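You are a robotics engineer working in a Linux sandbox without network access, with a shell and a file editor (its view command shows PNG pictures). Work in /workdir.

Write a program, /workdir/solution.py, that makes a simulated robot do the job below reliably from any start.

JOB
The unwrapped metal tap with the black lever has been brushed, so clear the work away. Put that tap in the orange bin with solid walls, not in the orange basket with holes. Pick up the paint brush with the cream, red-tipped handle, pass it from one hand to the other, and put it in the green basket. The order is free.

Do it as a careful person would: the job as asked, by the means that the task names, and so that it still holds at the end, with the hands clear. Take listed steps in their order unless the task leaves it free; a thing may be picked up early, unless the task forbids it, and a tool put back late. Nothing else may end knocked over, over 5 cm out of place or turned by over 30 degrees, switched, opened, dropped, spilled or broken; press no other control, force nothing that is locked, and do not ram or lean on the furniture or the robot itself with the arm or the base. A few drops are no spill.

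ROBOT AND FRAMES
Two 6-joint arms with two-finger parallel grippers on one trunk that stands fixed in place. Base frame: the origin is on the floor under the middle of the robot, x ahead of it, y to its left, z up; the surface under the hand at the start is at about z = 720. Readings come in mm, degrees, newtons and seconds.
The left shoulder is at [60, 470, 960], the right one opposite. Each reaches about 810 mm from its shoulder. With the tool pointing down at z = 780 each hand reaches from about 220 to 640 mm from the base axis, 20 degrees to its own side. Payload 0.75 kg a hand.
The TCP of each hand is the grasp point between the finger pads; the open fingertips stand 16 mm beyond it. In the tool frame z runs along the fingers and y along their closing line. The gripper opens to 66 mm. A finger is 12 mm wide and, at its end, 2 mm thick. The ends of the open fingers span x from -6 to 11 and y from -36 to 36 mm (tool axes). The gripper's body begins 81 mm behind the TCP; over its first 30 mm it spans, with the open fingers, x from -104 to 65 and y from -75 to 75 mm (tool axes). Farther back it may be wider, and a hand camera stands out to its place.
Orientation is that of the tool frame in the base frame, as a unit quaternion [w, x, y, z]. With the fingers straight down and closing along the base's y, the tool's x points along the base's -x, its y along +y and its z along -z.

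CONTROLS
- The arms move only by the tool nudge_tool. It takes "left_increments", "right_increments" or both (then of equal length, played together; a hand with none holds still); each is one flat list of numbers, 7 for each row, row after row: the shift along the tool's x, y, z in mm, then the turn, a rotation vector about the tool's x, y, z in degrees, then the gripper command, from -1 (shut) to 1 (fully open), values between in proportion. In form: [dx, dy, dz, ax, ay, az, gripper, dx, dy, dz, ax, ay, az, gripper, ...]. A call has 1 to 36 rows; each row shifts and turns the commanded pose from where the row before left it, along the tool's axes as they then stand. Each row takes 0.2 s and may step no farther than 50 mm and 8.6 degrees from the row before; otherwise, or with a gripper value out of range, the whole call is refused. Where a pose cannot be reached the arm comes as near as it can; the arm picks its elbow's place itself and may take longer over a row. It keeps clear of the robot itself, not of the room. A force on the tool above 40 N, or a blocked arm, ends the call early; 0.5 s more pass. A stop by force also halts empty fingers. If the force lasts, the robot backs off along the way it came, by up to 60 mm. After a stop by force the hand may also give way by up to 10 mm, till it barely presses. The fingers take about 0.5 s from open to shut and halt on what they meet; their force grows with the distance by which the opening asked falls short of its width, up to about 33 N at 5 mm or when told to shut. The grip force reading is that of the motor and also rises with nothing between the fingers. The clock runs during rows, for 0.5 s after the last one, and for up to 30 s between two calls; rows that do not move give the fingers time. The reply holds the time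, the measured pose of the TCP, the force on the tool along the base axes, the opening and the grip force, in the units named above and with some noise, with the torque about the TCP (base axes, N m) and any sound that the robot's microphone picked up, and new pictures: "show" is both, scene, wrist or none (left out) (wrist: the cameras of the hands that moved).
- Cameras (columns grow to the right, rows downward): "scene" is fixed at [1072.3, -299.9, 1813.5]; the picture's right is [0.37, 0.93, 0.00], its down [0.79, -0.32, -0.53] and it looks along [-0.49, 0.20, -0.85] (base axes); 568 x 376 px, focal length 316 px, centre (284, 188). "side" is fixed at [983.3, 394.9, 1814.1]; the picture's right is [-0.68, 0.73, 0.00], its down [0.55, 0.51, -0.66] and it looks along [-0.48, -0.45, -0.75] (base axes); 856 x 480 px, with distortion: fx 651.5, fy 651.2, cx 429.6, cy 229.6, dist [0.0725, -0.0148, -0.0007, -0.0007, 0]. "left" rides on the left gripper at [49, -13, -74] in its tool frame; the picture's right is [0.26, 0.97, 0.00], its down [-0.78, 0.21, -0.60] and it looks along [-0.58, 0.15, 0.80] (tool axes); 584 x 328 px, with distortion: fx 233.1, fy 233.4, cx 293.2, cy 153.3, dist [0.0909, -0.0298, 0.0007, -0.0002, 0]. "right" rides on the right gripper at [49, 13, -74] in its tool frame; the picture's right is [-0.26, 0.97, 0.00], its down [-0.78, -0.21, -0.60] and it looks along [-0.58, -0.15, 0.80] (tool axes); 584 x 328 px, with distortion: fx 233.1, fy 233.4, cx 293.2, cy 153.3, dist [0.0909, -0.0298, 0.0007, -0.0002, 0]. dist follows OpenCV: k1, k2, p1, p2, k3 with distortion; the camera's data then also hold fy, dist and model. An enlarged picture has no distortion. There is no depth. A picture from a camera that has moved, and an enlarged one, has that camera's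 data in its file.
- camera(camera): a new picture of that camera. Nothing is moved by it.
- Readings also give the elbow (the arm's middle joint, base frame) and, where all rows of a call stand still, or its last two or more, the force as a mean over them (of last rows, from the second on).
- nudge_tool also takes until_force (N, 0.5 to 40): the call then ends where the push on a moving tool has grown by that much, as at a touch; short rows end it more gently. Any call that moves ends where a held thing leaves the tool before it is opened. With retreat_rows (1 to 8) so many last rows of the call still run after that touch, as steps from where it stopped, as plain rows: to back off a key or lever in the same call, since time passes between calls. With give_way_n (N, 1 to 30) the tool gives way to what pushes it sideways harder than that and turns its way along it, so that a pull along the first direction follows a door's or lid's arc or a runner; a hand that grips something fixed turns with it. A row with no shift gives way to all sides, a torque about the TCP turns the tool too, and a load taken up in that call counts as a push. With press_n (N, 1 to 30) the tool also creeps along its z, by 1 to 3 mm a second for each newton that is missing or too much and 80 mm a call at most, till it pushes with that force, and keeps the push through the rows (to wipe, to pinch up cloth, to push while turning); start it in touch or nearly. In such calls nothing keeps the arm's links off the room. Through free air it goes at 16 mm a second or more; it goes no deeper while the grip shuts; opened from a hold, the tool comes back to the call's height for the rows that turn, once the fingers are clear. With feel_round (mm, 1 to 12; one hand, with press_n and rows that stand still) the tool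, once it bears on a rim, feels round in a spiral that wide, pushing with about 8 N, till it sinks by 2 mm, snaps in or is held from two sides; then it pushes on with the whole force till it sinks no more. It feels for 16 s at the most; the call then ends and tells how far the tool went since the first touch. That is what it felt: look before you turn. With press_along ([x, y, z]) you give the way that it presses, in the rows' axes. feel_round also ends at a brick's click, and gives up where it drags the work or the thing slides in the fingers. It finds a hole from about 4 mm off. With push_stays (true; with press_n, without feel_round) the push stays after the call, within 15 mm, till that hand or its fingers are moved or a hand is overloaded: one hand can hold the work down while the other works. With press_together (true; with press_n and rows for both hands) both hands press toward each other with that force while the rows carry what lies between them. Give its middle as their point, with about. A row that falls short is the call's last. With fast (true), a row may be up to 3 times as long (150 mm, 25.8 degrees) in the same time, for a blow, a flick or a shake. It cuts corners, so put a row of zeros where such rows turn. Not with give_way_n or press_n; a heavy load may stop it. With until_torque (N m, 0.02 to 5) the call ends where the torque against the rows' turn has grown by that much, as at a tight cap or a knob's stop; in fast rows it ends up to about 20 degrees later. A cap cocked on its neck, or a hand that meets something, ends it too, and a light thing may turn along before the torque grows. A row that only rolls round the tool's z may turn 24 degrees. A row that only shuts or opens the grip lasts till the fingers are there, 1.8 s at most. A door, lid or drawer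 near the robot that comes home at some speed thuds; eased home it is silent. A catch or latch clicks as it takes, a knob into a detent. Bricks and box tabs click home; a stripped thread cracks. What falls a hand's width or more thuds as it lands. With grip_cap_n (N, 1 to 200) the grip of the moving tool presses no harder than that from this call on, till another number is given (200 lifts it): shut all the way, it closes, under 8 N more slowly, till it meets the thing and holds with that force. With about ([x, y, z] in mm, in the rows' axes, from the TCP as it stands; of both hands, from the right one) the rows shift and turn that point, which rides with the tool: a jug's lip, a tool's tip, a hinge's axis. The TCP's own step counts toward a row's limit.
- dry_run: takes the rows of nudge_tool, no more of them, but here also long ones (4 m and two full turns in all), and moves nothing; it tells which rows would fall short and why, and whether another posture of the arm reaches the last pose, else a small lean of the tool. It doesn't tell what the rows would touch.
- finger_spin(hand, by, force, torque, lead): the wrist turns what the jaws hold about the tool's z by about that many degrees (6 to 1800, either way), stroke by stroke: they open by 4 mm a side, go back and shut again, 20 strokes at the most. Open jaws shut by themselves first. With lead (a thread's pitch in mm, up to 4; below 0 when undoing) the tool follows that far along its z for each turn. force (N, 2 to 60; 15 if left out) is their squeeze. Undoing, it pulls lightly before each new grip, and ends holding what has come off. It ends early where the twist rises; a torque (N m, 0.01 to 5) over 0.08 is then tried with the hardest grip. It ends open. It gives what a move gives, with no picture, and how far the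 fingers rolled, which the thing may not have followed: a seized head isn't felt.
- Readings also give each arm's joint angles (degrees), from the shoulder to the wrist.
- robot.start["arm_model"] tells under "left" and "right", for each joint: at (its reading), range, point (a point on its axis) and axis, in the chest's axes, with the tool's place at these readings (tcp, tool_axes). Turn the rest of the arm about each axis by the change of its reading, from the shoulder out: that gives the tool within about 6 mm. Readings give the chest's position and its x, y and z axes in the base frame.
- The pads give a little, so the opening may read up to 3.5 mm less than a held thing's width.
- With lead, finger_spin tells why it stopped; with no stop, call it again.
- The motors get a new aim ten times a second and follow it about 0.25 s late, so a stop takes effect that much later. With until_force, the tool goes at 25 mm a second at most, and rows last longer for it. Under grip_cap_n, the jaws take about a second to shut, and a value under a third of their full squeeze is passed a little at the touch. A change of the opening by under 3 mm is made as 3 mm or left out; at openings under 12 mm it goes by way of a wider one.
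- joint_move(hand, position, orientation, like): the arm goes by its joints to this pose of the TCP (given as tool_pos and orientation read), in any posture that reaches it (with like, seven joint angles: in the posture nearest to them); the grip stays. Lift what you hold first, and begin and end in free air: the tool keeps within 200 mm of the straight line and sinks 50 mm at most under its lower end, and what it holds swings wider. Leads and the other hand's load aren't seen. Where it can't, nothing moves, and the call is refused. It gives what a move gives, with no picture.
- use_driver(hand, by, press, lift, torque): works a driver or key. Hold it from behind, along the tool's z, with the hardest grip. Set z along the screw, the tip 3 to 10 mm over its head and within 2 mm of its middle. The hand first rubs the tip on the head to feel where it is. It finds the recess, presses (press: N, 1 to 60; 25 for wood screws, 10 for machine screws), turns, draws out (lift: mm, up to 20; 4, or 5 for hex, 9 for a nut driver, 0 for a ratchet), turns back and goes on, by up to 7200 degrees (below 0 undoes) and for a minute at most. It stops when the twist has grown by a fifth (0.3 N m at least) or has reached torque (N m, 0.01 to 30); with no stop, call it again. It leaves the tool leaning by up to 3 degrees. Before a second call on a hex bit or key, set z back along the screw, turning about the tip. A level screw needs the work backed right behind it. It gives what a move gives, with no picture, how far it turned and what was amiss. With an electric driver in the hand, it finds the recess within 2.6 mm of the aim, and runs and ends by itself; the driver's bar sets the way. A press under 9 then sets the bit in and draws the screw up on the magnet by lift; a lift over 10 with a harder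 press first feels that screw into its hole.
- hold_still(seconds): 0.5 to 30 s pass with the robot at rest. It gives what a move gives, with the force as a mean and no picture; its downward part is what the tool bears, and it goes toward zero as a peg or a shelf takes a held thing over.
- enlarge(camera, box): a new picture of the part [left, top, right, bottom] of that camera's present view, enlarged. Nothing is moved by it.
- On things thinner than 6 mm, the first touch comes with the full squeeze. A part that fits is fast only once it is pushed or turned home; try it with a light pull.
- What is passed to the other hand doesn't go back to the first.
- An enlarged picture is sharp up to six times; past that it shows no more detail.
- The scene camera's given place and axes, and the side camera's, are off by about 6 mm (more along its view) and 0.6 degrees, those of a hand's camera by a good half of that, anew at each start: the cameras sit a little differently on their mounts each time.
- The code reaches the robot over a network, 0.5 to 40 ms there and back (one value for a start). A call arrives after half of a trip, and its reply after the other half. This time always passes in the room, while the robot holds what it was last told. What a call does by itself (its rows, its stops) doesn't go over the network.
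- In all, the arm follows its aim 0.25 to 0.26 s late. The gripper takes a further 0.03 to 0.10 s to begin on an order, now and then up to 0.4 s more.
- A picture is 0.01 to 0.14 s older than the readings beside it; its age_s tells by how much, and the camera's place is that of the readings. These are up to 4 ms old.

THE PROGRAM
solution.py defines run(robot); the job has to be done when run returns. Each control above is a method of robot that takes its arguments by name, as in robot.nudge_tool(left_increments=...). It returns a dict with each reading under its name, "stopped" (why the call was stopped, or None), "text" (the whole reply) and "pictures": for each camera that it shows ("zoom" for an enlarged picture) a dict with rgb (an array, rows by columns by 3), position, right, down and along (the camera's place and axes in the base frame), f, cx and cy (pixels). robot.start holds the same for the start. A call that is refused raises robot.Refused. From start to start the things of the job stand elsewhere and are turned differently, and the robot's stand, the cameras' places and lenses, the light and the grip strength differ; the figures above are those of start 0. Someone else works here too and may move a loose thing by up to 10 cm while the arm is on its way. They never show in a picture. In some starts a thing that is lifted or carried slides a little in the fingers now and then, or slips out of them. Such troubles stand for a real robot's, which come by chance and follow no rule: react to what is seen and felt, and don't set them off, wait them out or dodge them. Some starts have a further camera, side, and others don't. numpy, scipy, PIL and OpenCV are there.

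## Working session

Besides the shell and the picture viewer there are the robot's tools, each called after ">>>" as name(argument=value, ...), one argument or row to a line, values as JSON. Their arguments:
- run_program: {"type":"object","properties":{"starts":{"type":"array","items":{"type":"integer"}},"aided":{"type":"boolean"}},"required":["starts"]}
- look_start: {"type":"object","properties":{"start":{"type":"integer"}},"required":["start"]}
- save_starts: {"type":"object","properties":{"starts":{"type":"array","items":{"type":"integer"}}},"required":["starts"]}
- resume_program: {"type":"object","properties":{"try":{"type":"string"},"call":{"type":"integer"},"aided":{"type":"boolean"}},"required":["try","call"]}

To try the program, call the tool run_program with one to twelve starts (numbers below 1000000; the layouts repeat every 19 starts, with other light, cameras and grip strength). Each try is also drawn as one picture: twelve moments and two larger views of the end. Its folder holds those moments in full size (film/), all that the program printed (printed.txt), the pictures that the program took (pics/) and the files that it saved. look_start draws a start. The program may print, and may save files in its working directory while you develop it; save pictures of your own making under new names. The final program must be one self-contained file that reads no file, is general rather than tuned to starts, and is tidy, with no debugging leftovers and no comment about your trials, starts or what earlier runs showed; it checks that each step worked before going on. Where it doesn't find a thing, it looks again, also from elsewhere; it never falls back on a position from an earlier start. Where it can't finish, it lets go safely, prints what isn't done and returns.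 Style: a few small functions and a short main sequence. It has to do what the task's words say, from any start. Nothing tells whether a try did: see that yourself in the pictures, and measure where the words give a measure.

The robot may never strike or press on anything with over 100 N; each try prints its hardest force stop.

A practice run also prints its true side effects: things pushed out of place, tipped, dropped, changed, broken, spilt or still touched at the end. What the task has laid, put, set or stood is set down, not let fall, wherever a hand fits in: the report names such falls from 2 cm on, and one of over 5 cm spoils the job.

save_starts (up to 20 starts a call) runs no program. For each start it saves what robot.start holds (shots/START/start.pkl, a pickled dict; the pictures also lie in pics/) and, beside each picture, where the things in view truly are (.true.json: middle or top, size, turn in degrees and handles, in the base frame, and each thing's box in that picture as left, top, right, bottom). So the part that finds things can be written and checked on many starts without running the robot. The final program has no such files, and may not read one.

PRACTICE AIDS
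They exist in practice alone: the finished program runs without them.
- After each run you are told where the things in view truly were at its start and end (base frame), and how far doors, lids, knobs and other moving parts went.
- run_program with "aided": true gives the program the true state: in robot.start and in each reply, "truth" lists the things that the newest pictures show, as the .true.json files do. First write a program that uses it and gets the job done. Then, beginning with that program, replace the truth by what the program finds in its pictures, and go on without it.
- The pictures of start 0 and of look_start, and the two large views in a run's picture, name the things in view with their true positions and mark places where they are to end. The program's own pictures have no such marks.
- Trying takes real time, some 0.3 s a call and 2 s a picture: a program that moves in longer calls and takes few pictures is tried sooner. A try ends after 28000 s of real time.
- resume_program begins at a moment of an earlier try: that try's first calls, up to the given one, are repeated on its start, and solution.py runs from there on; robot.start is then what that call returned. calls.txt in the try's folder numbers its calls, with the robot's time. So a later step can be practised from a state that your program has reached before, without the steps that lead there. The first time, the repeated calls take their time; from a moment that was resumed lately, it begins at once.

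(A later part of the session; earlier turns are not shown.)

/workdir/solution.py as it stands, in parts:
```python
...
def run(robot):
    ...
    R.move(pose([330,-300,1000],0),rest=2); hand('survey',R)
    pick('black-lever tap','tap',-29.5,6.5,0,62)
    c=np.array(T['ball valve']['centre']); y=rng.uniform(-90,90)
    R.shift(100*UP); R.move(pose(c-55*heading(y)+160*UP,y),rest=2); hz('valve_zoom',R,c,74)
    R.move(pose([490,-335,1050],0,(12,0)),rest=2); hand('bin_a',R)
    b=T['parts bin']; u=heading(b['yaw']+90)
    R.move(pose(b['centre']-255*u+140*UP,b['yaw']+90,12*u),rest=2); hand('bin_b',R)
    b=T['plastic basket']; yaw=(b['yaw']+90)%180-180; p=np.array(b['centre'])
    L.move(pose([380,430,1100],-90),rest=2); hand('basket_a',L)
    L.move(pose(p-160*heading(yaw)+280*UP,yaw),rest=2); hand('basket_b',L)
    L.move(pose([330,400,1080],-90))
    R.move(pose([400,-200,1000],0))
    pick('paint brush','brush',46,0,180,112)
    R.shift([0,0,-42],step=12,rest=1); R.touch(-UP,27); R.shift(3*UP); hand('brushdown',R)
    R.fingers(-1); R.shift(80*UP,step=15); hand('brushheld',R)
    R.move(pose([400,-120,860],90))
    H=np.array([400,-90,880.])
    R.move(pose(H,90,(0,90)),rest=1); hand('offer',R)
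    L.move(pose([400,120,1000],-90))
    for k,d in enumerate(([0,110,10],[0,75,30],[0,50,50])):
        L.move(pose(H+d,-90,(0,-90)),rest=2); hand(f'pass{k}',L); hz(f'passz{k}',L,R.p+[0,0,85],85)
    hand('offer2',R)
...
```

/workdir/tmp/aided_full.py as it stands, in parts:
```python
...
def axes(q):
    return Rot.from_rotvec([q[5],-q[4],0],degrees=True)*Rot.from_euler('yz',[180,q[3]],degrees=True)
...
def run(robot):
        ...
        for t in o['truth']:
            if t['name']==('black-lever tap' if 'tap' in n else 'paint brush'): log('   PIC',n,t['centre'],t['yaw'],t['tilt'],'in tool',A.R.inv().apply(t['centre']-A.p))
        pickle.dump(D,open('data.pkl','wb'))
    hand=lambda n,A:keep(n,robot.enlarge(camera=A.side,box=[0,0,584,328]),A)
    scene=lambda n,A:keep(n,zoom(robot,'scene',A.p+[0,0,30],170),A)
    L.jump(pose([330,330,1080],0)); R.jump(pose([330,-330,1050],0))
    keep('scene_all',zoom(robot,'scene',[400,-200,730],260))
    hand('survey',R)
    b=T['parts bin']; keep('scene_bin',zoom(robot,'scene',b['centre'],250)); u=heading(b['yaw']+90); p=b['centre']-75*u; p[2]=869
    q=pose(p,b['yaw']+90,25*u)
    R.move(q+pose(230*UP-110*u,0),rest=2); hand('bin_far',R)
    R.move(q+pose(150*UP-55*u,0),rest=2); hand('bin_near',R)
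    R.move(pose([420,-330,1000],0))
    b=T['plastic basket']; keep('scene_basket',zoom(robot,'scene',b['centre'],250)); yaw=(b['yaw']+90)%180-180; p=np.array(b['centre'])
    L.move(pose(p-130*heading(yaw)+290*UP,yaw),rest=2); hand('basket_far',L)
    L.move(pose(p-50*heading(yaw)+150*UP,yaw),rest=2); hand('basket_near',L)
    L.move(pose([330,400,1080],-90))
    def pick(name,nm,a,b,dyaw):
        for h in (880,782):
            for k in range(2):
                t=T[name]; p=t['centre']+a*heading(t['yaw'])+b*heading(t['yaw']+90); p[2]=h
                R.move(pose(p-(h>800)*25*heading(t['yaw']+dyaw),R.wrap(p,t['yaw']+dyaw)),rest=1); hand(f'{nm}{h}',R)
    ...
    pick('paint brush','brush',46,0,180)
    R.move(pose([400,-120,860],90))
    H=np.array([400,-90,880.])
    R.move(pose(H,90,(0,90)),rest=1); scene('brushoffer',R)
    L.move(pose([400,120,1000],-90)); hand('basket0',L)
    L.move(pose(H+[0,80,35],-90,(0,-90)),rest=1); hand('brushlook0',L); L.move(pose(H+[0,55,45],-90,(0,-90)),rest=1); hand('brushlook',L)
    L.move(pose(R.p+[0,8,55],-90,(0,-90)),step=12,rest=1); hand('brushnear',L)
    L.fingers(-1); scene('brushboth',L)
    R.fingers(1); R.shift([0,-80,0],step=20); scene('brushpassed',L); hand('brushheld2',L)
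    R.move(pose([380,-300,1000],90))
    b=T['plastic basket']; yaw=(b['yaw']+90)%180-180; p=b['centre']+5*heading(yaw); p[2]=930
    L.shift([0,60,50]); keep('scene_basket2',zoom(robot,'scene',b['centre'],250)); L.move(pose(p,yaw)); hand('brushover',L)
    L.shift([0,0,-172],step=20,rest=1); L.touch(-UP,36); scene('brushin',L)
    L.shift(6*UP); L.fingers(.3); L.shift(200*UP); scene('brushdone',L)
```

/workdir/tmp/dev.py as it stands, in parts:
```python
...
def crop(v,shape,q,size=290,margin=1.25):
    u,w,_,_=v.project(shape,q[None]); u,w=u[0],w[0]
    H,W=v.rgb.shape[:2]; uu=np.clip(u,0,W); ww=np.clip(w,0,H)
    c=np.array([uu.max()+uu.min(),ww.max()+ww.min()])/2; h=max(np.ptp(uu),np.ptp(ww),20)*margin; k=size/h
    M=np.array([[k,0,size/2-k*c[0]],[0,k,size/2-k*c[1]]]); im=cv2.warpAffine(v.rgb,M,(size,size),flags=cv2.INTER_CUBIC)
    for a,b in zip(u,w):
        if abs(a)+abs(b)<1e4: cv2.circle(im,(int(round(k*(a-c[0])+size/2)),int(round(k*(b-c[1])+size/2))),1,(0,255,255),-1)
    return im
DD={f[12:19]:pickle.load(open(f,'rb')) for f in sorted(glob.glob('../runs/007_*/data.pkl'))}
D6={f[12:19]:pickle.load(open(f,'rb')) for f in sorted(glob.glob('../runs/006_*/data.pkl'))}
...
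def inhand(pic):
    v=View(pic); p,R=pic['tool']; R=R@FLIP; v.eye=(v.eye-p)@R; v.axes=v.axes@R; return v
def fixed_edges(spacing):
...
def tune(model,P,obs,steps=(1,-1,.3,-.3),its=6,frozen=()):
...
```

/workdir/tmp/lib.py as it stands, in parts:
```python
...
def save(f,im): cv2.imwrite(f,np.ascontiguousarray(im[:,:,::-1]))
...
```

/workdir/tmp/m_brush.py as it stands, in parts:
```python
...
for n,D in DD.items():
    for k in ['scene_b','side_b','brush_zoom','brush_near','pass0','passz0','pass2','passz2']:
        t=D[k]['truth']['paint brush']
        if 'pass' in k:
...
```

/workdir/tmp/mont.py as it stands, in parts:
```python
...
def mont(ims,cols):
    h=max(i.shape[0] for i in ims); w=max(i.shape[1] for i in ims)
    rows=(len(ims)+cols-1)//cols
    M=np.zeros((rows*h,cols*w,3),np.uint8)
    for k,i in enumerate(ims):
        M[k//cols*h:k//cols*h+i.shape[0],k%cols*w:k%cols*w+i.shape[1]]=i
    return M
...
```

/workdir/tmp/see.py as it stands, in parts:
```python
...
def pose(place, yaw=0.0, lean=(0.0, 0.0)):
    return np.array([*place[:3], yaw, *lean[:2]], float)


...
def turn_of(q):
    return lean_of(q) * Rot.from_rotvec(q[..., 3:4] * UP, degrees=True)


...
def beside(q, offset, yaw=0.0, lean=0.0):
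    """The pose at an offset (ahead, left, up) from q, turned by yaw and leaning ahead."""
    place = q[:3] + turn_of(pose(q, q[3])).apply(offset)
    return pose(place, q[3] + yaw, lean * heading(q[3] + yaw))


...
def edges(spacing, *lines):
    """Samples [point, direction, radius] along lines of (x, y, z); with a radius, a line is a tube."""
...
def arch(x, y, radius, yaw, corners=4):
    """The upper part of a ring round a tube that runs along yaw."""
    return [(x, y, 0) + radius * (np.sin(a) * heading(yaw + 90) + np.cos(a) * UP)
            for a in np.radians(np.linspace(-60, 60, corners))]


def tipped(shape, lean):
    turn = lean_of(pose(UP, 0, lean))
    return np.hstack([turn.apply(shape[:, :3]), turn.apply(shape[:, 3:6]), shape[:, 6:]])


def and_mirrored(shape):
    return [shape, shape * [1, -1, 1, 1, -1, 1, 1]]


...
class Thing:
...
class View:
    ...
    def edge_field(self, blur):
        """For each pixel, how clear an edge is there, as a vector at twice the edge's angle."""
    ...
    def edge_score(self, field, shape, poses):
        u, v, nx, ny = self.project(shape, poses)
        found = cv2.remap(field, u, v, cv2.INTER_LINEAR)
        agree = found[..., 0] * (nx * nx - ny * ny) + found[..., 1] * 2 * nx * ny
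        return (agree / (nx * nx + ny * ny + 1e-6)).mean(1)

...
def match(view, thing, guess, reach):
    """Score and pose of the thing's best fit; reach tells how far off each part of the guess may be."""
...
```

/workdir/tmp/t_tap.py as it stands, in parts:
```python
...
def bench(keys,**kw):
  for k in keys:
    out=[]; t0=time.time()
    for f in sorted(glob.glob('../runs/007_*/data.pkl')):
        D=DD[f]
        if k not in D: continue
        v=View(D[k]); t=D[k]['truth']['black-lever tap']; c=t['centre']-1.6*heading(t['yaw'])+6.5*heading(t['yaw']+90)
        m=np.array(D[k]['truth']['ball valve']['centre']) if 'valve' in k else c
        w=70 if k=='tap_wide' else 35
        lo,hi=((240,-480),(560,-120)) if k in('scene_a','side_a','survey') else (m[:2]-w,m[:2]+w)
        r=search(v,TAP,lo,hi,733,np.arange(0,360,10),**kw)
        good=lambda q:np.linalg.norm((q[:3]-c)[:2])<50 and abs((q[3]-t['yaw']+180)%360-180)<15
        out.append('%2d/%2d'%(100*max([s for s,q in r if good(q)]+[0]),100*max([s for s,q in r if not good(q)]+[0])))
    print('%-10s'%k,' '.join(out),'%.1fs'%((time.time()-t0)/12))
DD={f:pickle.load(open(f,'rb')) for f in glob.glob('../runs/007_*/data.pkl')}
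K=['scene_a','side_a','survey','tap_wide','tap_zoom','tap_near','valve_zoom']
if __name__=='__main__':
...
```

View /workdir/tmp/a.png

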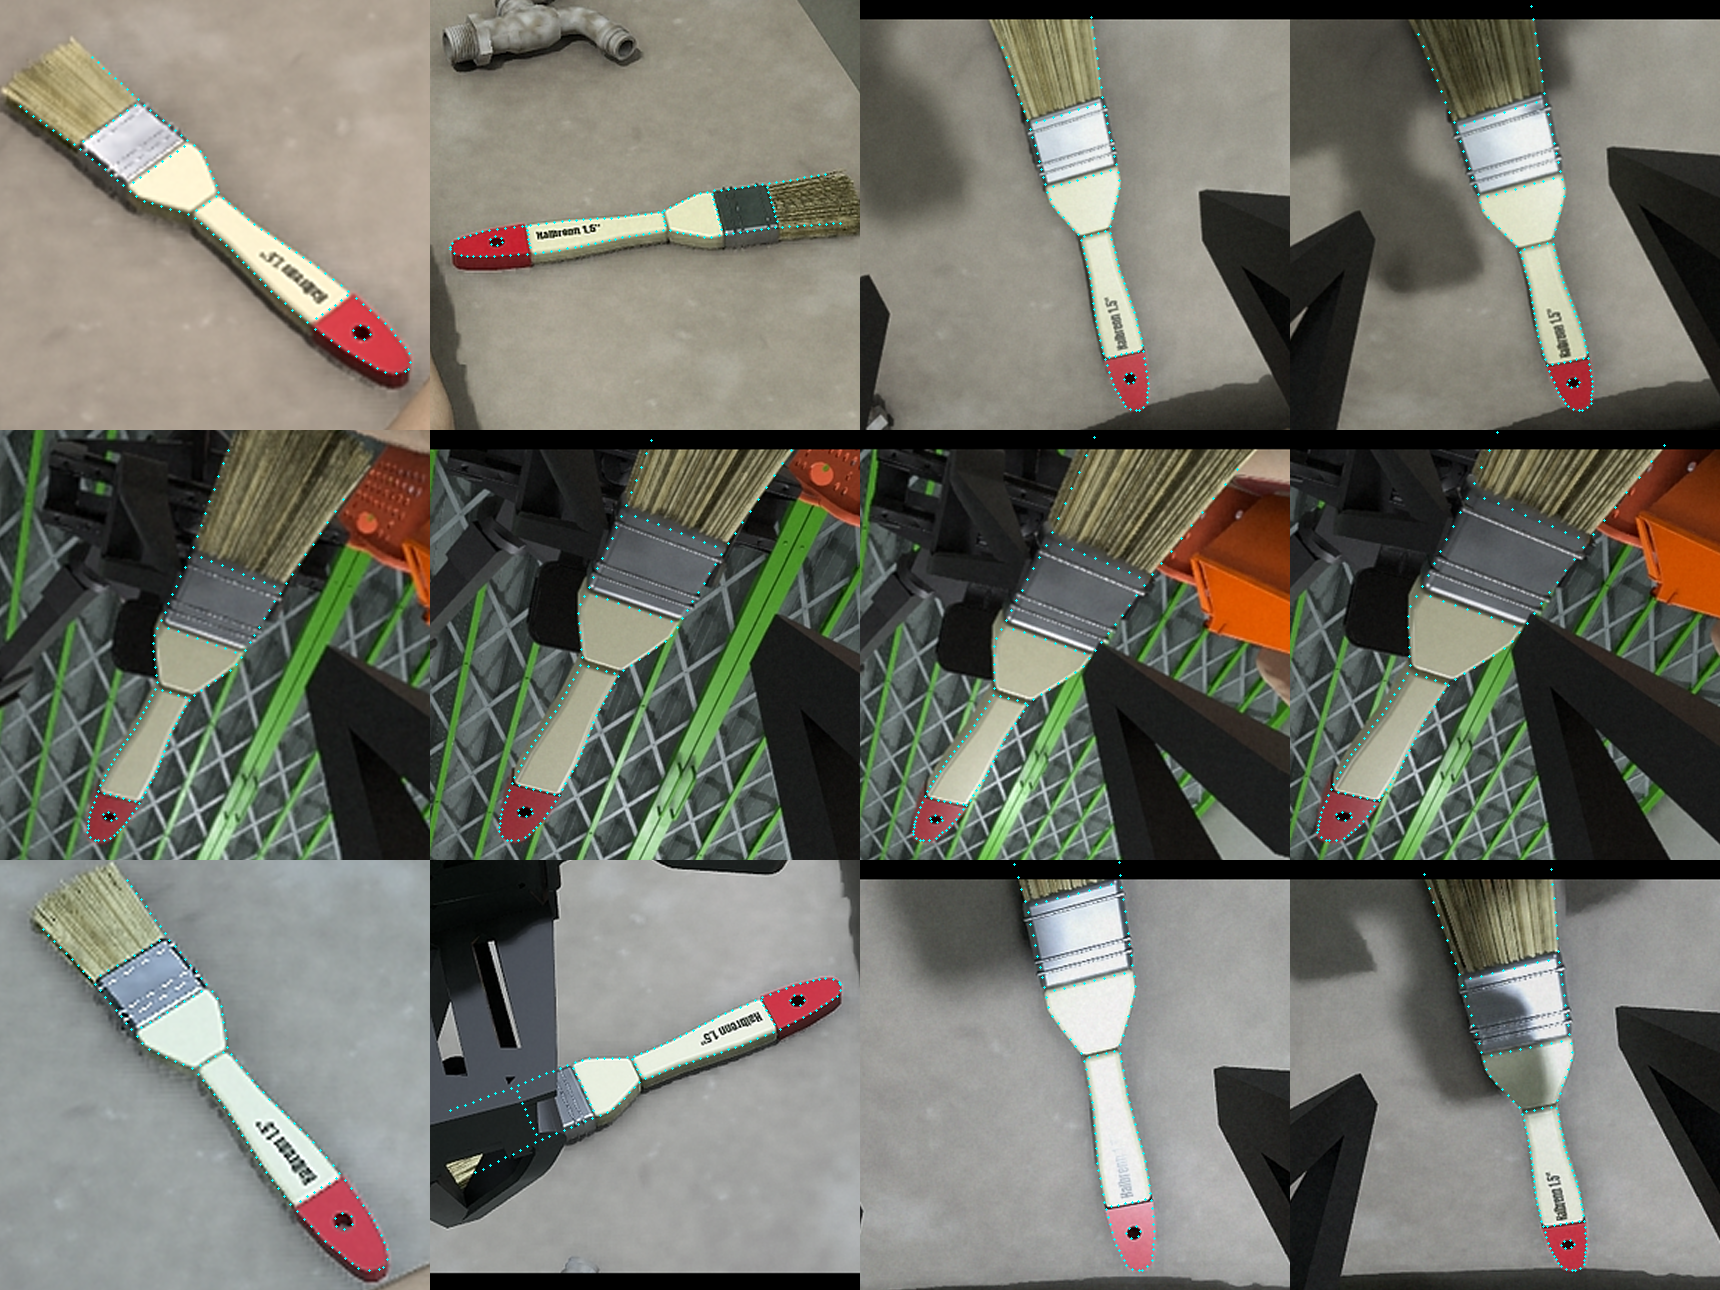

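```bash
cd /workdir/tmp && cat > models.py <<'EOF'
from see import *
TAP_EDGES = edges(
    3,
    [(-48, 0, 0, 10.3), (-33, 0, 0, 10.3)], *(arch(x, 0, 10.3, 0) for x in (-48, -43, -38)),
    [(-33, 0, 0, 13.5), (-26, 0, 0, 13.5)], arch(-33, 0, 15, 0, 3), arch(-26, 0, 15, 0, 3),
    [(-24, 0, 0, 10.1), (-14, 0, 0, 10.1)], [(-14, -10, 0), (-3, -12.6, 0), (5, -12.6, 0), (14, -11, 0)],
    [(14, 0, 0, 11.1), (26, 0, 0, 7.4), (30, -1, 0, 7.4), (36.4, -6.6, 0, 7.4), (42.6, -22, 0, 7.4)],
    [(42.6, -22, 0, 9.4), (47, -35, 0, 7.5)], arch(42.6, -22, 9.4, -71), arch(47, -35, 7.5, -71),
    [(0, 13, 0, 10.8), (0, 24, 0, 10.8)], arch(0, 20, 11.4, 90), arch(0, 24, 11.4, 90),
    [(0, 24, 0, 8.8), (0, 35, 0, 8.8)],
    *([(8, 34.4 + y, 5), (17.5, 35 + y, 5), (32, 40 + y, 5), (59, 40.6 + y, 5)] for y in (-3, 3)))
TAP = Thing("tap", [tipped(s, (-4.5, y)) for s, y in zip(and_mirrored(TAP_EDGES), (-4, 4))], 62, 5)
BRUSH_EDGES = edges(
    4,
    [(-107, 0, 4), (-107, 2, 4), (-103.7, 6.3, 4), (-87.3, 10, 4), (-65.7, 11.3, 3), (-44.4, 10.9, 3),
     (-15, 7.8, 3), (6.7, 7.5, 3), (27.3, 17.5, 3), (65, 17.5, 4), (100, 20, 3)],
    *([(x, 0, 4.7), (x, y, 4.7)] for x, y in ((-65.7, 10), (6.7, 7), (35, 16), (65, 16))),
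    [(-86.6, 0, 4.7), (-84.6, 3.5, 4.7), (-80.6, 3.5, 4.7), (-78.6, 0, 4.7)])
BRUSH = Thing("brush", [np.vstack(and_mirrored(BRUSH_EDGES))], 110, 6, (355, 22),
              [(-72,4,4,1),(-72,-4,4,1),(-92,0,4,1),(-100,0,4,1),(-55,0,4,-1),(-80,22,0,-1),(-80,-22,0,-1)])
EOF
cat > t1.py <<'EOF'
from dev import *
from models import *
for T,name,ks in ((BRUSH,'paint brush',['scene_b','side_b','brush_wide','brush_zoom','brush_near']),(TAP,'black-lever tap',['scene_a','side_a','tap_wide','tap_zoom','tap_near'])):
  for k in ks:
    r=[]
    for n,D in DD.items():
        t=D[k]['truth'][name]; v=View(D[k]); g=pose(t['centre'],t['yaw'])
        if T is TAP: g=beside(g,(-1.6,6.5,0))
        s,q,S=match(v,T,g,[30,30,10,4,5])[0]
        F=v.edge_field(.8); d=np.linalg.norm(q[:3]-v.eye)
        ks_=np.linspace(.94,1.06,61); Q=np.array([pose(v.eye+(q[:3]-v.eye)*a,q[3],q[4:]) for a in ks_])
        q=Q[v.edge_score(F,S,Q).argmax()]
        r.append(np.linalg.norm(q[:3]-v.eye)/np.linalg.norm(g[:3]-v.eye))
    print(k,(np.array(r)-1)*100,'%.3f'%np.median(r))
EOF
python t1.py &
cat > m_bin.py <<'EOF'
from dev import *
E=fixed_edges(8)
P=dict(xl=-134,zl=-53,wl=77,xs=-80,wo=90,wi=77,xb=134,xi=120,ws=79,xf=-105,wf=74,xr=115)
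def model(xl,zl,wl,xs,wo,wi,xb,xi,ws,xf,wf,xr):
    return np.vstack(and_mirrored(E([(xl,0,zl),(xl,wl,zl),(xs,ws,0)],[(xs,wo,0),(xb,wo,0),(xb,0,0)],[(xs,wi,0),(xi,wi,0),(xi,0,0)],[(xi,wi,0),(xr,wf,-135)],[(xl,wl,zl),(xf,wf,-135),(xf,0,-135)])))
SP=[(x,y,z,1) for x,y,z in [(120,0,-30),(120,40,-60),(120,-40,-60),(0,76,-40),(0,-76,-40),(-80,76,-50),(-80,-76,-50),(-125,30,-80),(-125,-30,-80)]]
T=Thing('b',[model(**P)],160,10,(22,12),SP)
obs=[]
for n,D in DD.items():
    for k in ['bin_a','bin_b']:
        t=D['bin_a']['truth']['parts bin']; v=View(D[k]); g=pose([773,-335,956],0); r=[60,100,20,15,7]
        s,q,_=match(v,T,g,r)[0]; print('%2d'%(s*100),end=' ')
        obs.append([v,v.edge_field(.8),q,g,r])
for n,D in D6.items():
        v=View(D['scene_bin']); g=pose([773,D['scene_bin']['truth']['parts bin']['centre'][1],956],-3); r=[30,30,5,4,1.5]
        s,q,_=match(v,T,g,r)[0]; print('%2d'%(s*100),end=' ')
        if s>.55: obs.append([v,v.edge_field(.8),q,g,r])
P=tune(model,P,obs,steps=(4,-4,1,-1))
ims=[crop(o[0],model(**P),o[2],430,1.15) for o in obs[:3]+obs[-1:]]
E=fixed_edges(8)
P=dict(a=146,b=96,c=14,ai=137,bi=87,af=117,bf=72,zo=-3)
def model(a,b,c,ai,bi,af,bf,zo):
    return np.vstack(and_mirrored(E(*[[(-x,0,z),(-x,y-c,z),(-x+c,y,z),(x-c,y,z),(x,y-c,z),(x,0,z)] for x,y,z in [(a,b,zo),(ai,bi,0),(af,bf,-97)]])))
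SP=[(x,y,0,1) for x in(-110,0,110) for y in (-65,65)]
T=Thing('b',[model(**P)],175,12,(148,25),SP)
obs=[]
for n,D in DD.items():
    for k in ['basket_a','basket_b']:
        t=D[k]['truth']['plastic basket']; v=View(D[k]); g=pose([380,280,819],-90); r=[100,150,20,45,7]
        s,q,_=match(v,T,g,r)[0]; print('%2d'%(s*100),end=' ')
        obs.append([v,v.edge_field(.8),q,g,r])
for n,D in D6.items():
        v=View(D['scene_basket']); t=D['scene_basket']['truth']['plastic basket']; g=pose([*t['centre'][:2],819],t['yaw']+90); r=[40,40,5,4,1.5]
        s,q,_=match(v,T,g,r)[0]; print('%2d'%(s*100),end=' ')
        if s>.55: obs.append([v,v.edge_field(.8),q,g,r])
P=tune(model,P,obs,steps=(4,-4,1,-1))
ims+=[crop(o[0],model(**P),o[2],430,1.15) for o in obs[:3]+obs[-1:]]
save('a.png',mont(ims,4))
EOF
python m_bin.py > o.txt; wait; cat o.txt
```

```text
scene_b [ 0.5  0.   1.1  2.1  0.6  1.   0.3  2.2  1.1  0.3  0.4 -0.1] 1.006
side_b [ 0.9  0.5  0.4 -0.2  0.9  0.6  1.   0.7  0.2  0.5 -0.   0.7] 1.005
brush_wide [1.5 5.5 2.4 0.4 1.1 3.7 3.7 5.  3.  6.4 6.7 7.2] 1.037
brush_zoom [1.5 6.2 2.7 0.6 1.1 3.9 3.7 5.4 3.  6.9 7.  7.4] 1.038
brush_near [ 1.1  5.3  2.1 -1.4 -1.   4.   3.6  3.6  4.2  7.6  8.9  9.7] 1.038
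scene_a [ 0.3 -1.2  0.3  1.   0.4  0.7 -0.2  1.1  0.  -0.2 -0.8  0.1] 1.002
side_a [-0.1  0.7 -0.3 -0.2  0.9  0.2  0.2 -0.2 -0.6 -0.4  0.5  0.3] 1.000
tap_wide [-2.1 -0.6 -0.7 -3.1 -1.3  0.4 -0.3  0.8  1.3  1.7  3.2  0.9] 1.001
tap_zoom [-1.9 -0.2 -0.4 -2.8 -1.8  0.7 -0.2  1.   1.3  2.3  3.3  2. ] 1.002
tap_near [-4.8 -0.5 -0.9 -4.9 -3.8  0.4 -0.9  2.   0.1  1.2  5.9  3.6] 0.998
98 96 98 100 103 99 105 101 105 103 92 94 103 102 104 103 96 98 99 99 96 95 99 99 87 99 77 84 88 106 102 89 104 66 96 57 0 36 0.862 0.897 | 1 36 0.913 0.956 | 2 36 0.975 0.989 | 3 36 0.998 1.002 | 4 36 1.015 1.020 | 5 36 1.020 1.020 | 
{'xl': -135, 'zl': -58, 'wl': 77, 'xs': -65, 'wo': 90, 'wi': 76, 'xb': 134, 'xi': 120, 'ws': 92, 'xf': -103, 'wf': 69, 'xr': 116}
91 103 81 98 98 100 85 95 83 87 71 96 94 89 93 91 106 104 74 93 91 85 91 94 96 99 98 91 84 92 100 86 95 92 85 91 0 36 0.768 0.775 | 1 36 0.775 0.777 | 2 36 0.777 0.777 | 3 36 0.777 0.777 | 4 36 0.777 0.777 | 5 36 0.777 0.778 | 
{'a': 146, 'b': 96, 'c': 14, 'ai': 137, 'bi': 87, 'af': 118, 'bf': 72, 'zo': -3}
```

View /workdir/tmp/a.png

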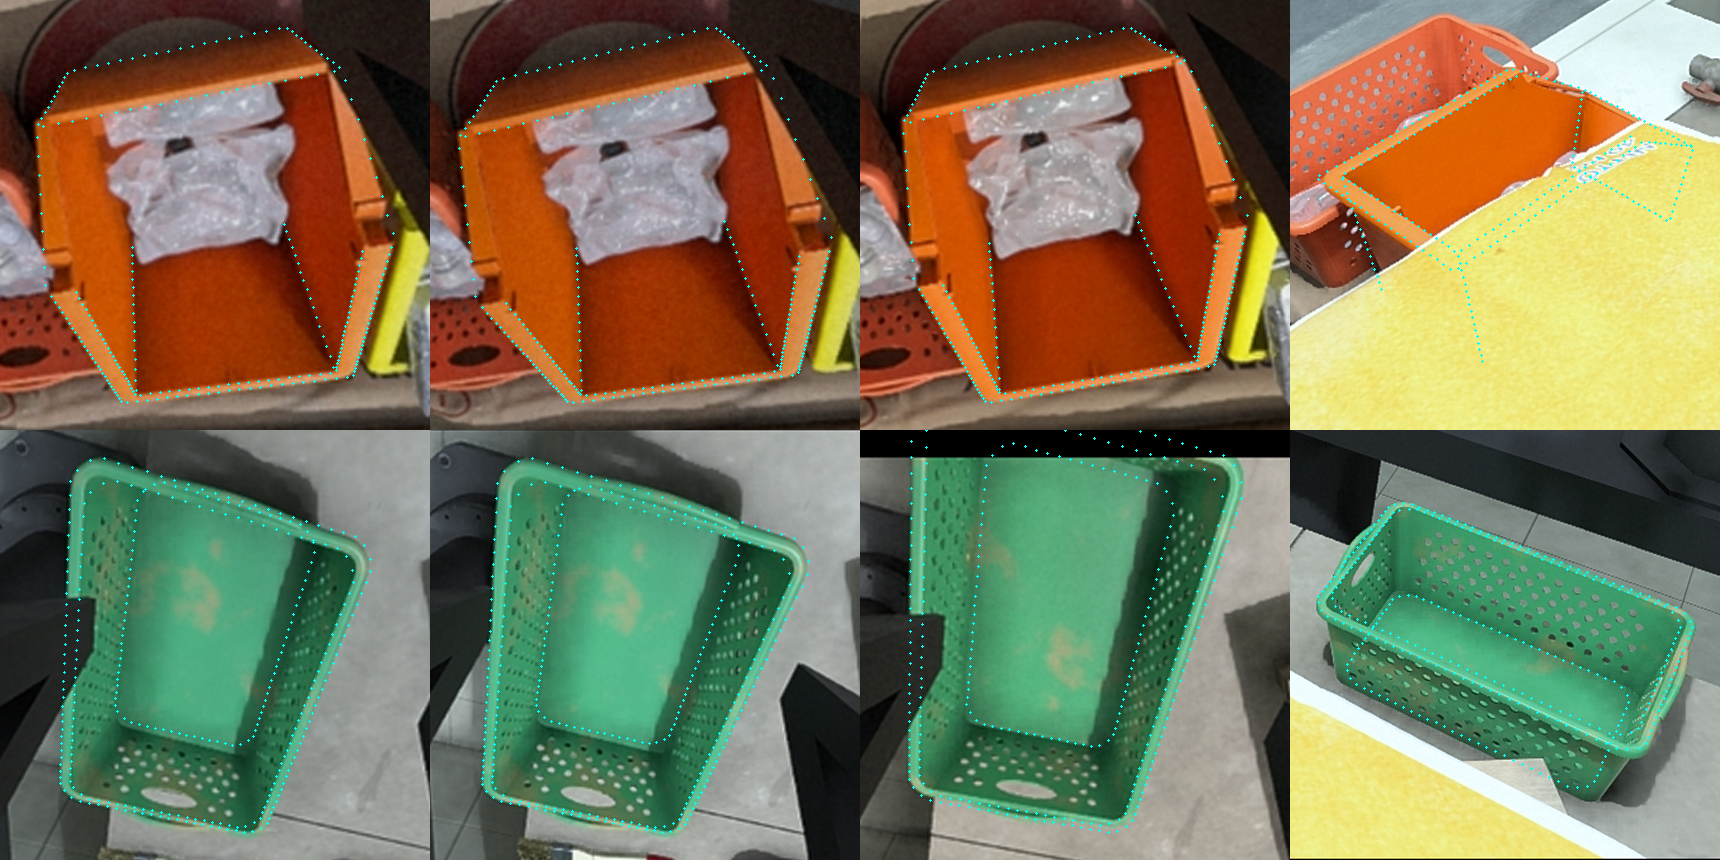

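```bash
cd /workdir/tmp && cat > m_fing.py <<'EOF'
from dev import *
from models import *
E=fixed_edges(2)
# hand frame: X=-tool x, Z=-tool z
P=dict(xa=2.8,xb=-6,zt=-16.5,yt=34,xc=12.5,yc=35,xd=-20.5,yd=35,ye=44,xe=-15)
def model(xa,xb,zt,yt,xc,yc,xd,yd,ye,xe):
    return np.vstack(and_mirrored(E([(xc,yc,25),(xa,yt,zt),(xb,yt,zt),(xd,yd,23)],[(xa,yt,zt),(xb,yt,zt)])))
T=Thing('f',[model(**P)],45,3)
obs=[];sides=[]
for n,D in DD.items():
    for k in ['fingers_left','fingers_right']:
        v=inhand(D[k]); g=pose([0,0,0]); r=[9,9,9,.7,.7]
        s,q,_=match(v,T,g,r)[0]; print('%2d'%(s*100),end=' ')
        obs.append([v,v.edge_field(1),q,g,r]); sides.append((n,k))
P=tune(model,P,obs,steps=(1,-1,.3,-.3),frozen=('zt','yt'))
for k in ['fingers_left','fingers_right']:
    e=np.array([o[2] for o,s in zip(obs,sides) if s[1]==k]); print(k,e.mean(0),e.std(0))
for o,(n,k) in zip(obs,sides):
    if 'right' in k:
        out=[]
        for kk in ('brushdown','brushheld','offer'):
            v=inhand(DD[n][kk]); s,q,_=match(v,BRUSH,pose([46,0,-10],180),[25,25,10,8,10])[0]
            out+=['%d'%(s*100),q[:3]+turn_of(q).apply([46,0,0])-o[2][:3]]
        print(n,o[2][:3],*out,q[3:])
save('a.png',mont([crop(o[0],model(**P),o[2],580,1.0)[130:450] for o in obs[:6]],3))
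EOF
python m_fing.py
```

```text
127 116 112 138 124 129 118 122 134 133 132 125 116 135 113 131 117 129 118 133 119 113 120 125 0 24 1.234 1.287 | 1 24 1.299 1.324 | 2 24 1.331 1.350 | 3 24 1.350 1.350 | 4 24 1.350 1.350 | 5 24 1.350 1.350 | 
{'xa': 3.7, 'xb': -6.3, 'zt': -16.5, 'yt': 34, 'xc': 11.9, 'yc': 35, 'xd': -20.2, 'yd': 35.3, 'ye': 44, 'xe': -15}
fingers_left [-0.5 -1.2 -2.6 -0.3 -0.7  0.9] [2.1 1.7 2.8 0.7 0.4 0.3]
fingers_right [-2.4  1.2 -2.2  0.1 -1.  -1. ] [2.8 1.9 2.3 0.7 0.7 0.4]
start38 [-6.5  1.   0.2] 121 [  6.3  -4.  -10.9] 123 [  7.8  -0.8 -11.7] 133 [  7.9  -1.3 -14.1] [178.5   0.2   0.9]
start39 [-2.1  0.2 -2.8] 130 [  7.7  10.1 -12.4] 110 [  8.5  -0.2 -14.1] 128 [  8.2  -0.2 -13.6] [186.5   7.4   0.3]
start40 [-4.  -2.1 -1.4] 120 [  9.7   6.8 -12.6] 130 [  9.6  -1.9 -14.1] 133 [  9.4  -1.5 -14.9] [180.2  -3.9   1.7]
start41 [-8.8  6.2  0.9] 132 [  3.    2.2 -10.5] 122 [  5.4  -0.2 -11.1] 133 [  5.7  -0.4 -13. ] [184.3   1.5   0.1]
start42 [-3.9  0.4  0. ] 127 [  6.    4.1 -12.5] 120 [  4.   -0.2 -10.8] 133 [  4.5  -0.7 -11.2] [183.6   2.6   3.8]
start43 [-1.3  0.8 -4.7] 124 [  4.8   3.5 -12.4] 116 [  8.1  -0.8 -12.2] 119 [  7.9  -1.1 -13.6] [180.4   8.2   2.9]
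start44 [-0.3  1.2 -2. ] 138 [ 0.4 -0.5 -9.2] 117 [  2.5  -0.1 -10.7] 136 [  4.4  -0.7 -11.4] [177.9   0.7   2.3]
start45 [-1.9 -0.8  0.4] 128 [  5.5  -1.1 -16.7] 125 [  7.7  -4.2 -17. ] 141 [  7.8  -4.4 -17.6] [180.1   0.9   1.1]
start46 [-0.7  2.7 -2.9] 136 [ 3.1  4.  -8.9] 118 [  8.6  -0.3 -11.8] 132 [  8.5  -0.9 -14.7] [180.4   0.    1. ]
start47 [-0.6  2.  -6.5] 124 [ 12.6   2.9 -11.2] 129 [ 13.6   0.3 -11.1] 129 [ 14.1  -0.2 -11.9] [182.6   3.6   1.5]
start48 [-1.5  1.6 -5.2] 116 [  1.7 -14.8 -18.3] 110 [  1.6  -3.7 -19.5] 118 [  3.7  -4.7 -21.3] [174.7  -1.6   1.6]
start49 [ 2.1  1.4 -2.5] 136 [ 13.3  -1.6 -16.4] 129 [ 13.8  -4.8 -17.6] 135 [ 14.   -4.2 -17.6] [179.3   2.5   2.1]
```

View /workdir/tmp/a.png

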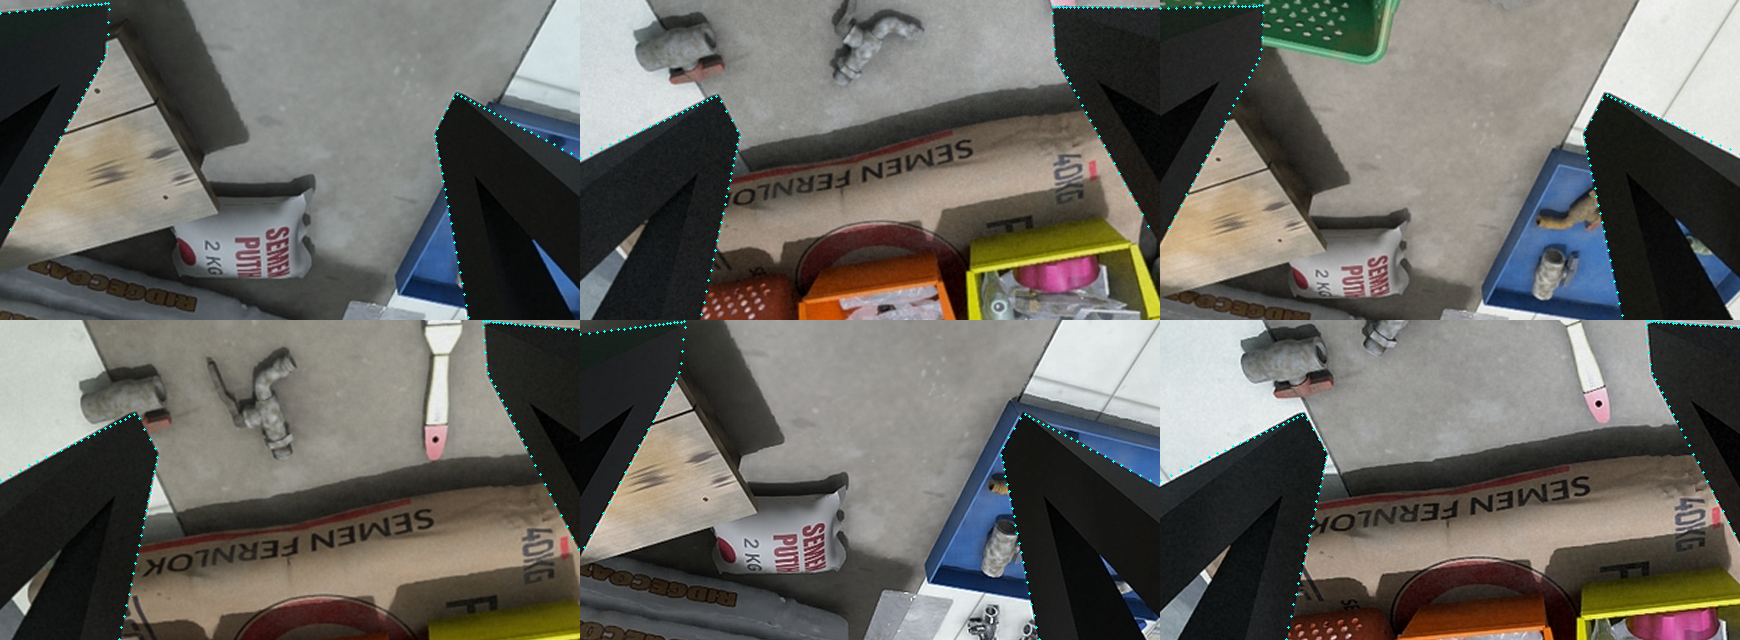

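```bash
cd /workdir/tmp && cat > t1.py <<'EOF'
from dev import *
from models import *
ims=[]
for n in ['start38','start45','start48','start49']:
    for k in ['fingers_right','brushheld','offer']:
        v=inhand(DD[n][k]); print(n,k,v.eye,(v.axes[2]*100),v.f,v.centre,DD[n][k]['gap'])
    s,q,S=match(v,BRUSH,pose([46,0,-10],180),[25,25,10,8,10])[0]
    ims+=[DD[n]['fingers_right']['rgb'],DD[n]['brushdown']['rgb'],v.rgb]
save('a.png',mont(ims,3))
EOF
python t1.py
```

```text
start38 fingers_right [-49.5  13.1  73.6] [ 57.7 -15.3 -80.2] 371.7 (292.4, 185.7) 66.0
start38 brushheld [-49.4  13.3  74.3] [ 57.7 -15.4 -80.2] 241.1 (292.4, 153.2) 34.1
start38 offer [-49.7  13.5  73.9] [ 57.5 -15.4 -80.3] 241.1 (292.4, 153.2) 34.1
start45 fingers_right [-49.7  13.2  73.9] [ 57.6 -15.2 -80.3] 371.7 (292.4, 185.7) 66.0
start45 brushheld [-49.8  13.5  74. ] [ 57.7 -15.4 -80.2] 241.1 (292.4, 153.2) 34.0
start45 offer [-49.4  13.5  73.8] [ 57.8 -15.4 -80.2] 241.1 (292.4, 153.2) 34.0
start48 fingers_right [-48.9  13.6  73.2] [ 57.8 -15.3 -80.1] 370.0 (294.7, 186.4) 66.0
start48 brushheld [-49.1  13.5  73.1] [ 57.6 -15.3 -80.3] 241.1 (292.4, 153.2) 35.2
start48 offer [-49.1  13.4  73.3] [ 57.7 -15.4 -80.2] 241.1 (292.4, 153.2) 35.1
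start49 fingers_right [-49.5  13.4  73.7] [ 57.6 -15.2 -80.3] 371.7 (294.0, 185.7) 66.1
start49 brushheld [-49.7  13.3  74.1] [ 57.6 -15.2 -80.3] 241.1 (292.4, 153.2) 34.4
start49 offer [-49.5  13.8  73.8] [ 57.6 -15.4 -80.3] 241.1 (292.4, 153.2) 34.2
```

View /workdir/tmp/a.png

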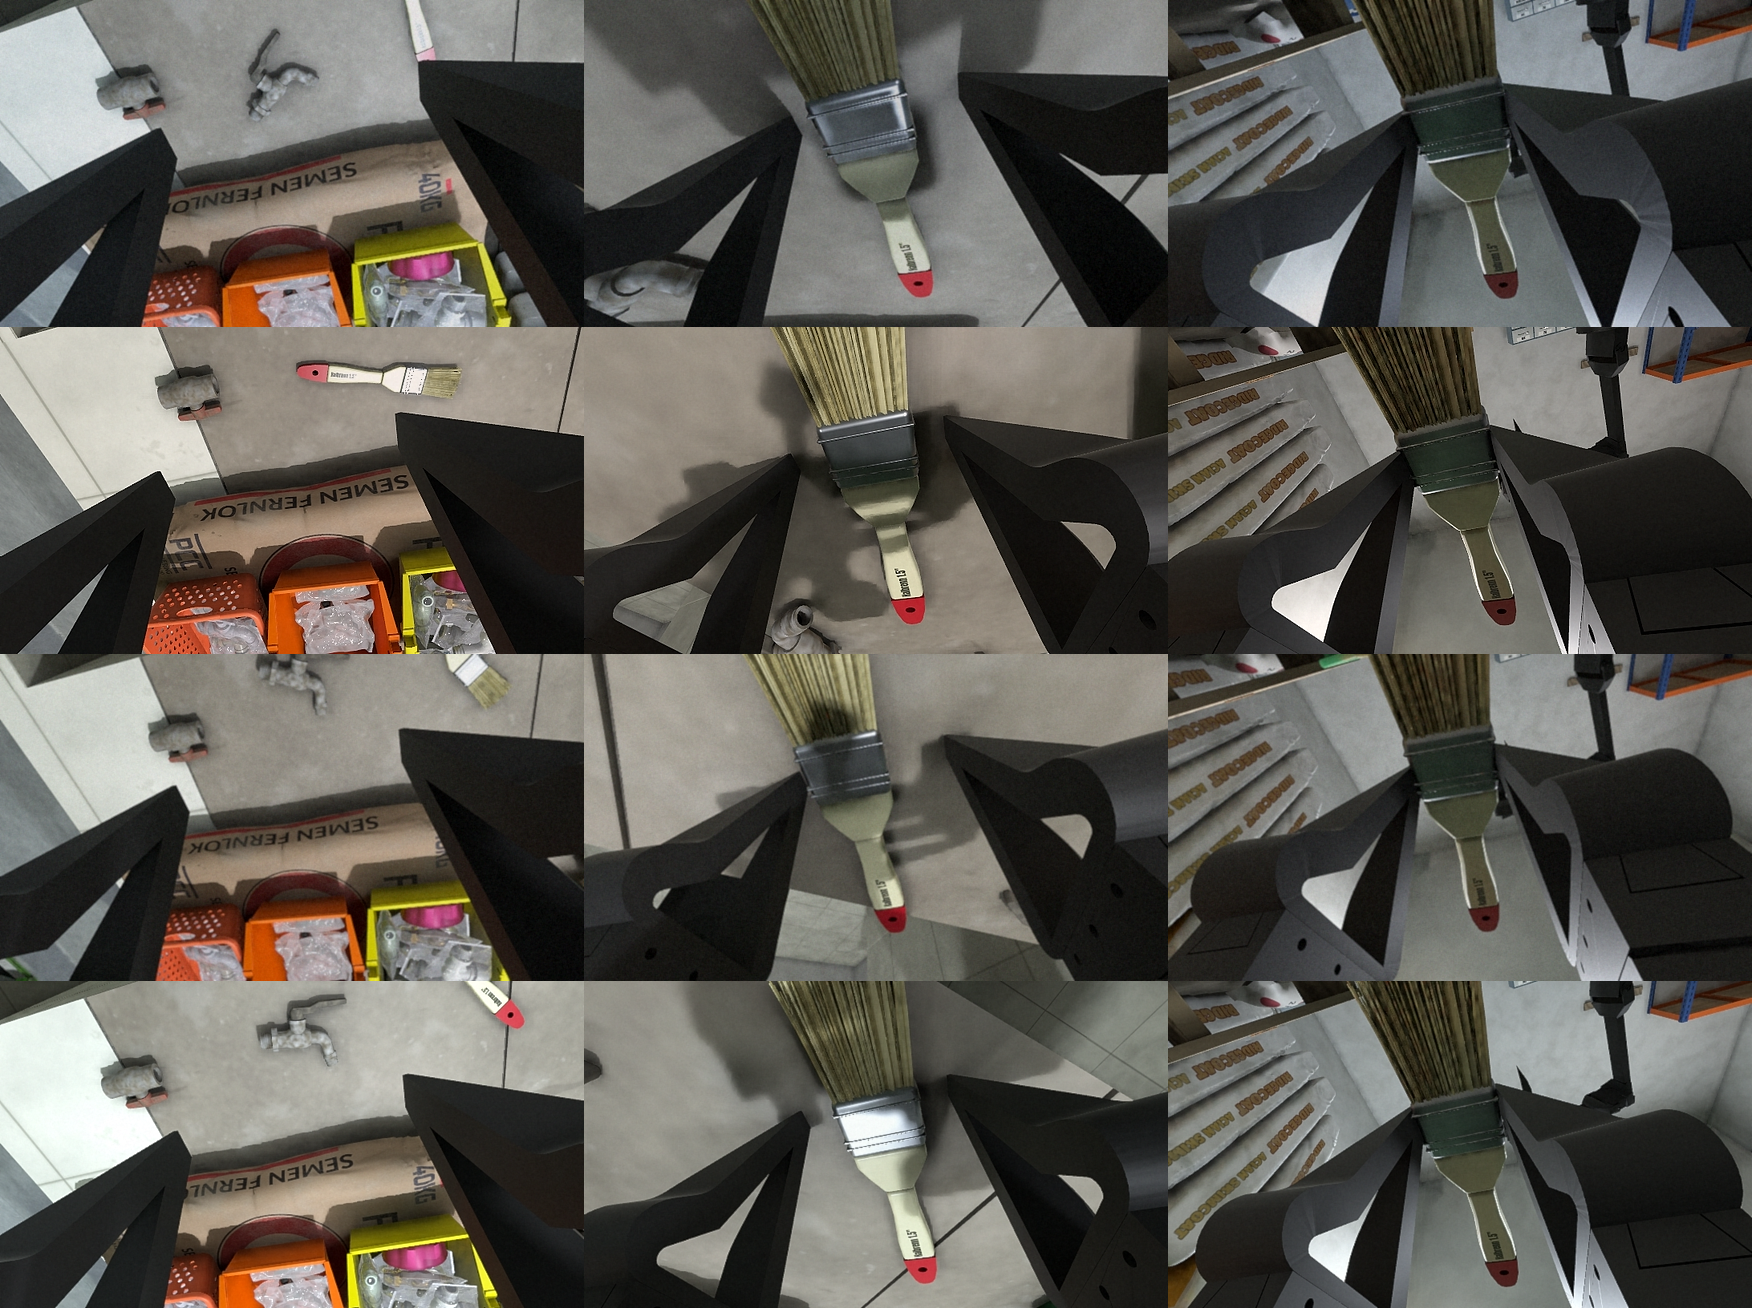

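```bash
cd /workdir/tmp && cat >> models.py <<'EOF'
FINGER_EDGES = edges(2, [(11.9,35,25),(3.7,34,-16.5),(-6.3,34,-16.5),(-20.2,35.3,23)])
FINGERS = Thing("fingers", [np.vstack(and_mirrored(FINGER_EDGES))], 45, 3)
EOF
cat > t1.py <<'EOF'
from dev import *
from models import *
for n in ['start38','start45','start48','start49']:
    out=[]
    for k in ['fingers_right','survey','tap_near','bin_a','brush_near','brushdown']:
        v=inhand(DD[n][k]); s,q,_=match(v,FINGERS,pose([0,0,0]),[12,12,14,.3,.3])[0]; out+=[int(s*100),q[:3]]
    print(n,*out)
EOF
python t1.py
```

```text
start38 117 [-6.4  0.8  0.4] 114 [-6.6  1.2  1. ] 125 [-6.4  1.2  0.9] 92 [-6.6  1.3  1.3] 119 [-6.2  1.   1.3] 110 [-6.1  0.8  0.8]
start45 131 [-2.  -1.1  1.1] 121 [ 0.1 -3.9 -4.6] 124 [ 0.1 -3.9 -4.7] 104 [-0.2 -3.9 -4.1] 134 [-0.1 -3.9 -4.3] 116 [-0.4 -4.  -4.9]
start48 118 [-1.5  1.3 -4.6] 121 [  0.4  -1.8 -10.7] 120 [-1.8  0.6 -4.8] 94 [-1.6  1.2 -4.4] 122 [  0.5  -1.6 -11.4] 113 [  0.2  -2.2 -12.2]
start49 123 [ 1.9  1.1 -1.9] 114 [ 1.8  1.1 -1.5] 142 [ 4.1 -2.1 -8.1] 102 [ 3.8 -2.1 -6.8] 120 [ 1.8  1.1 -1.3] 121 [ 4.5 -2.2 -9.1]
```

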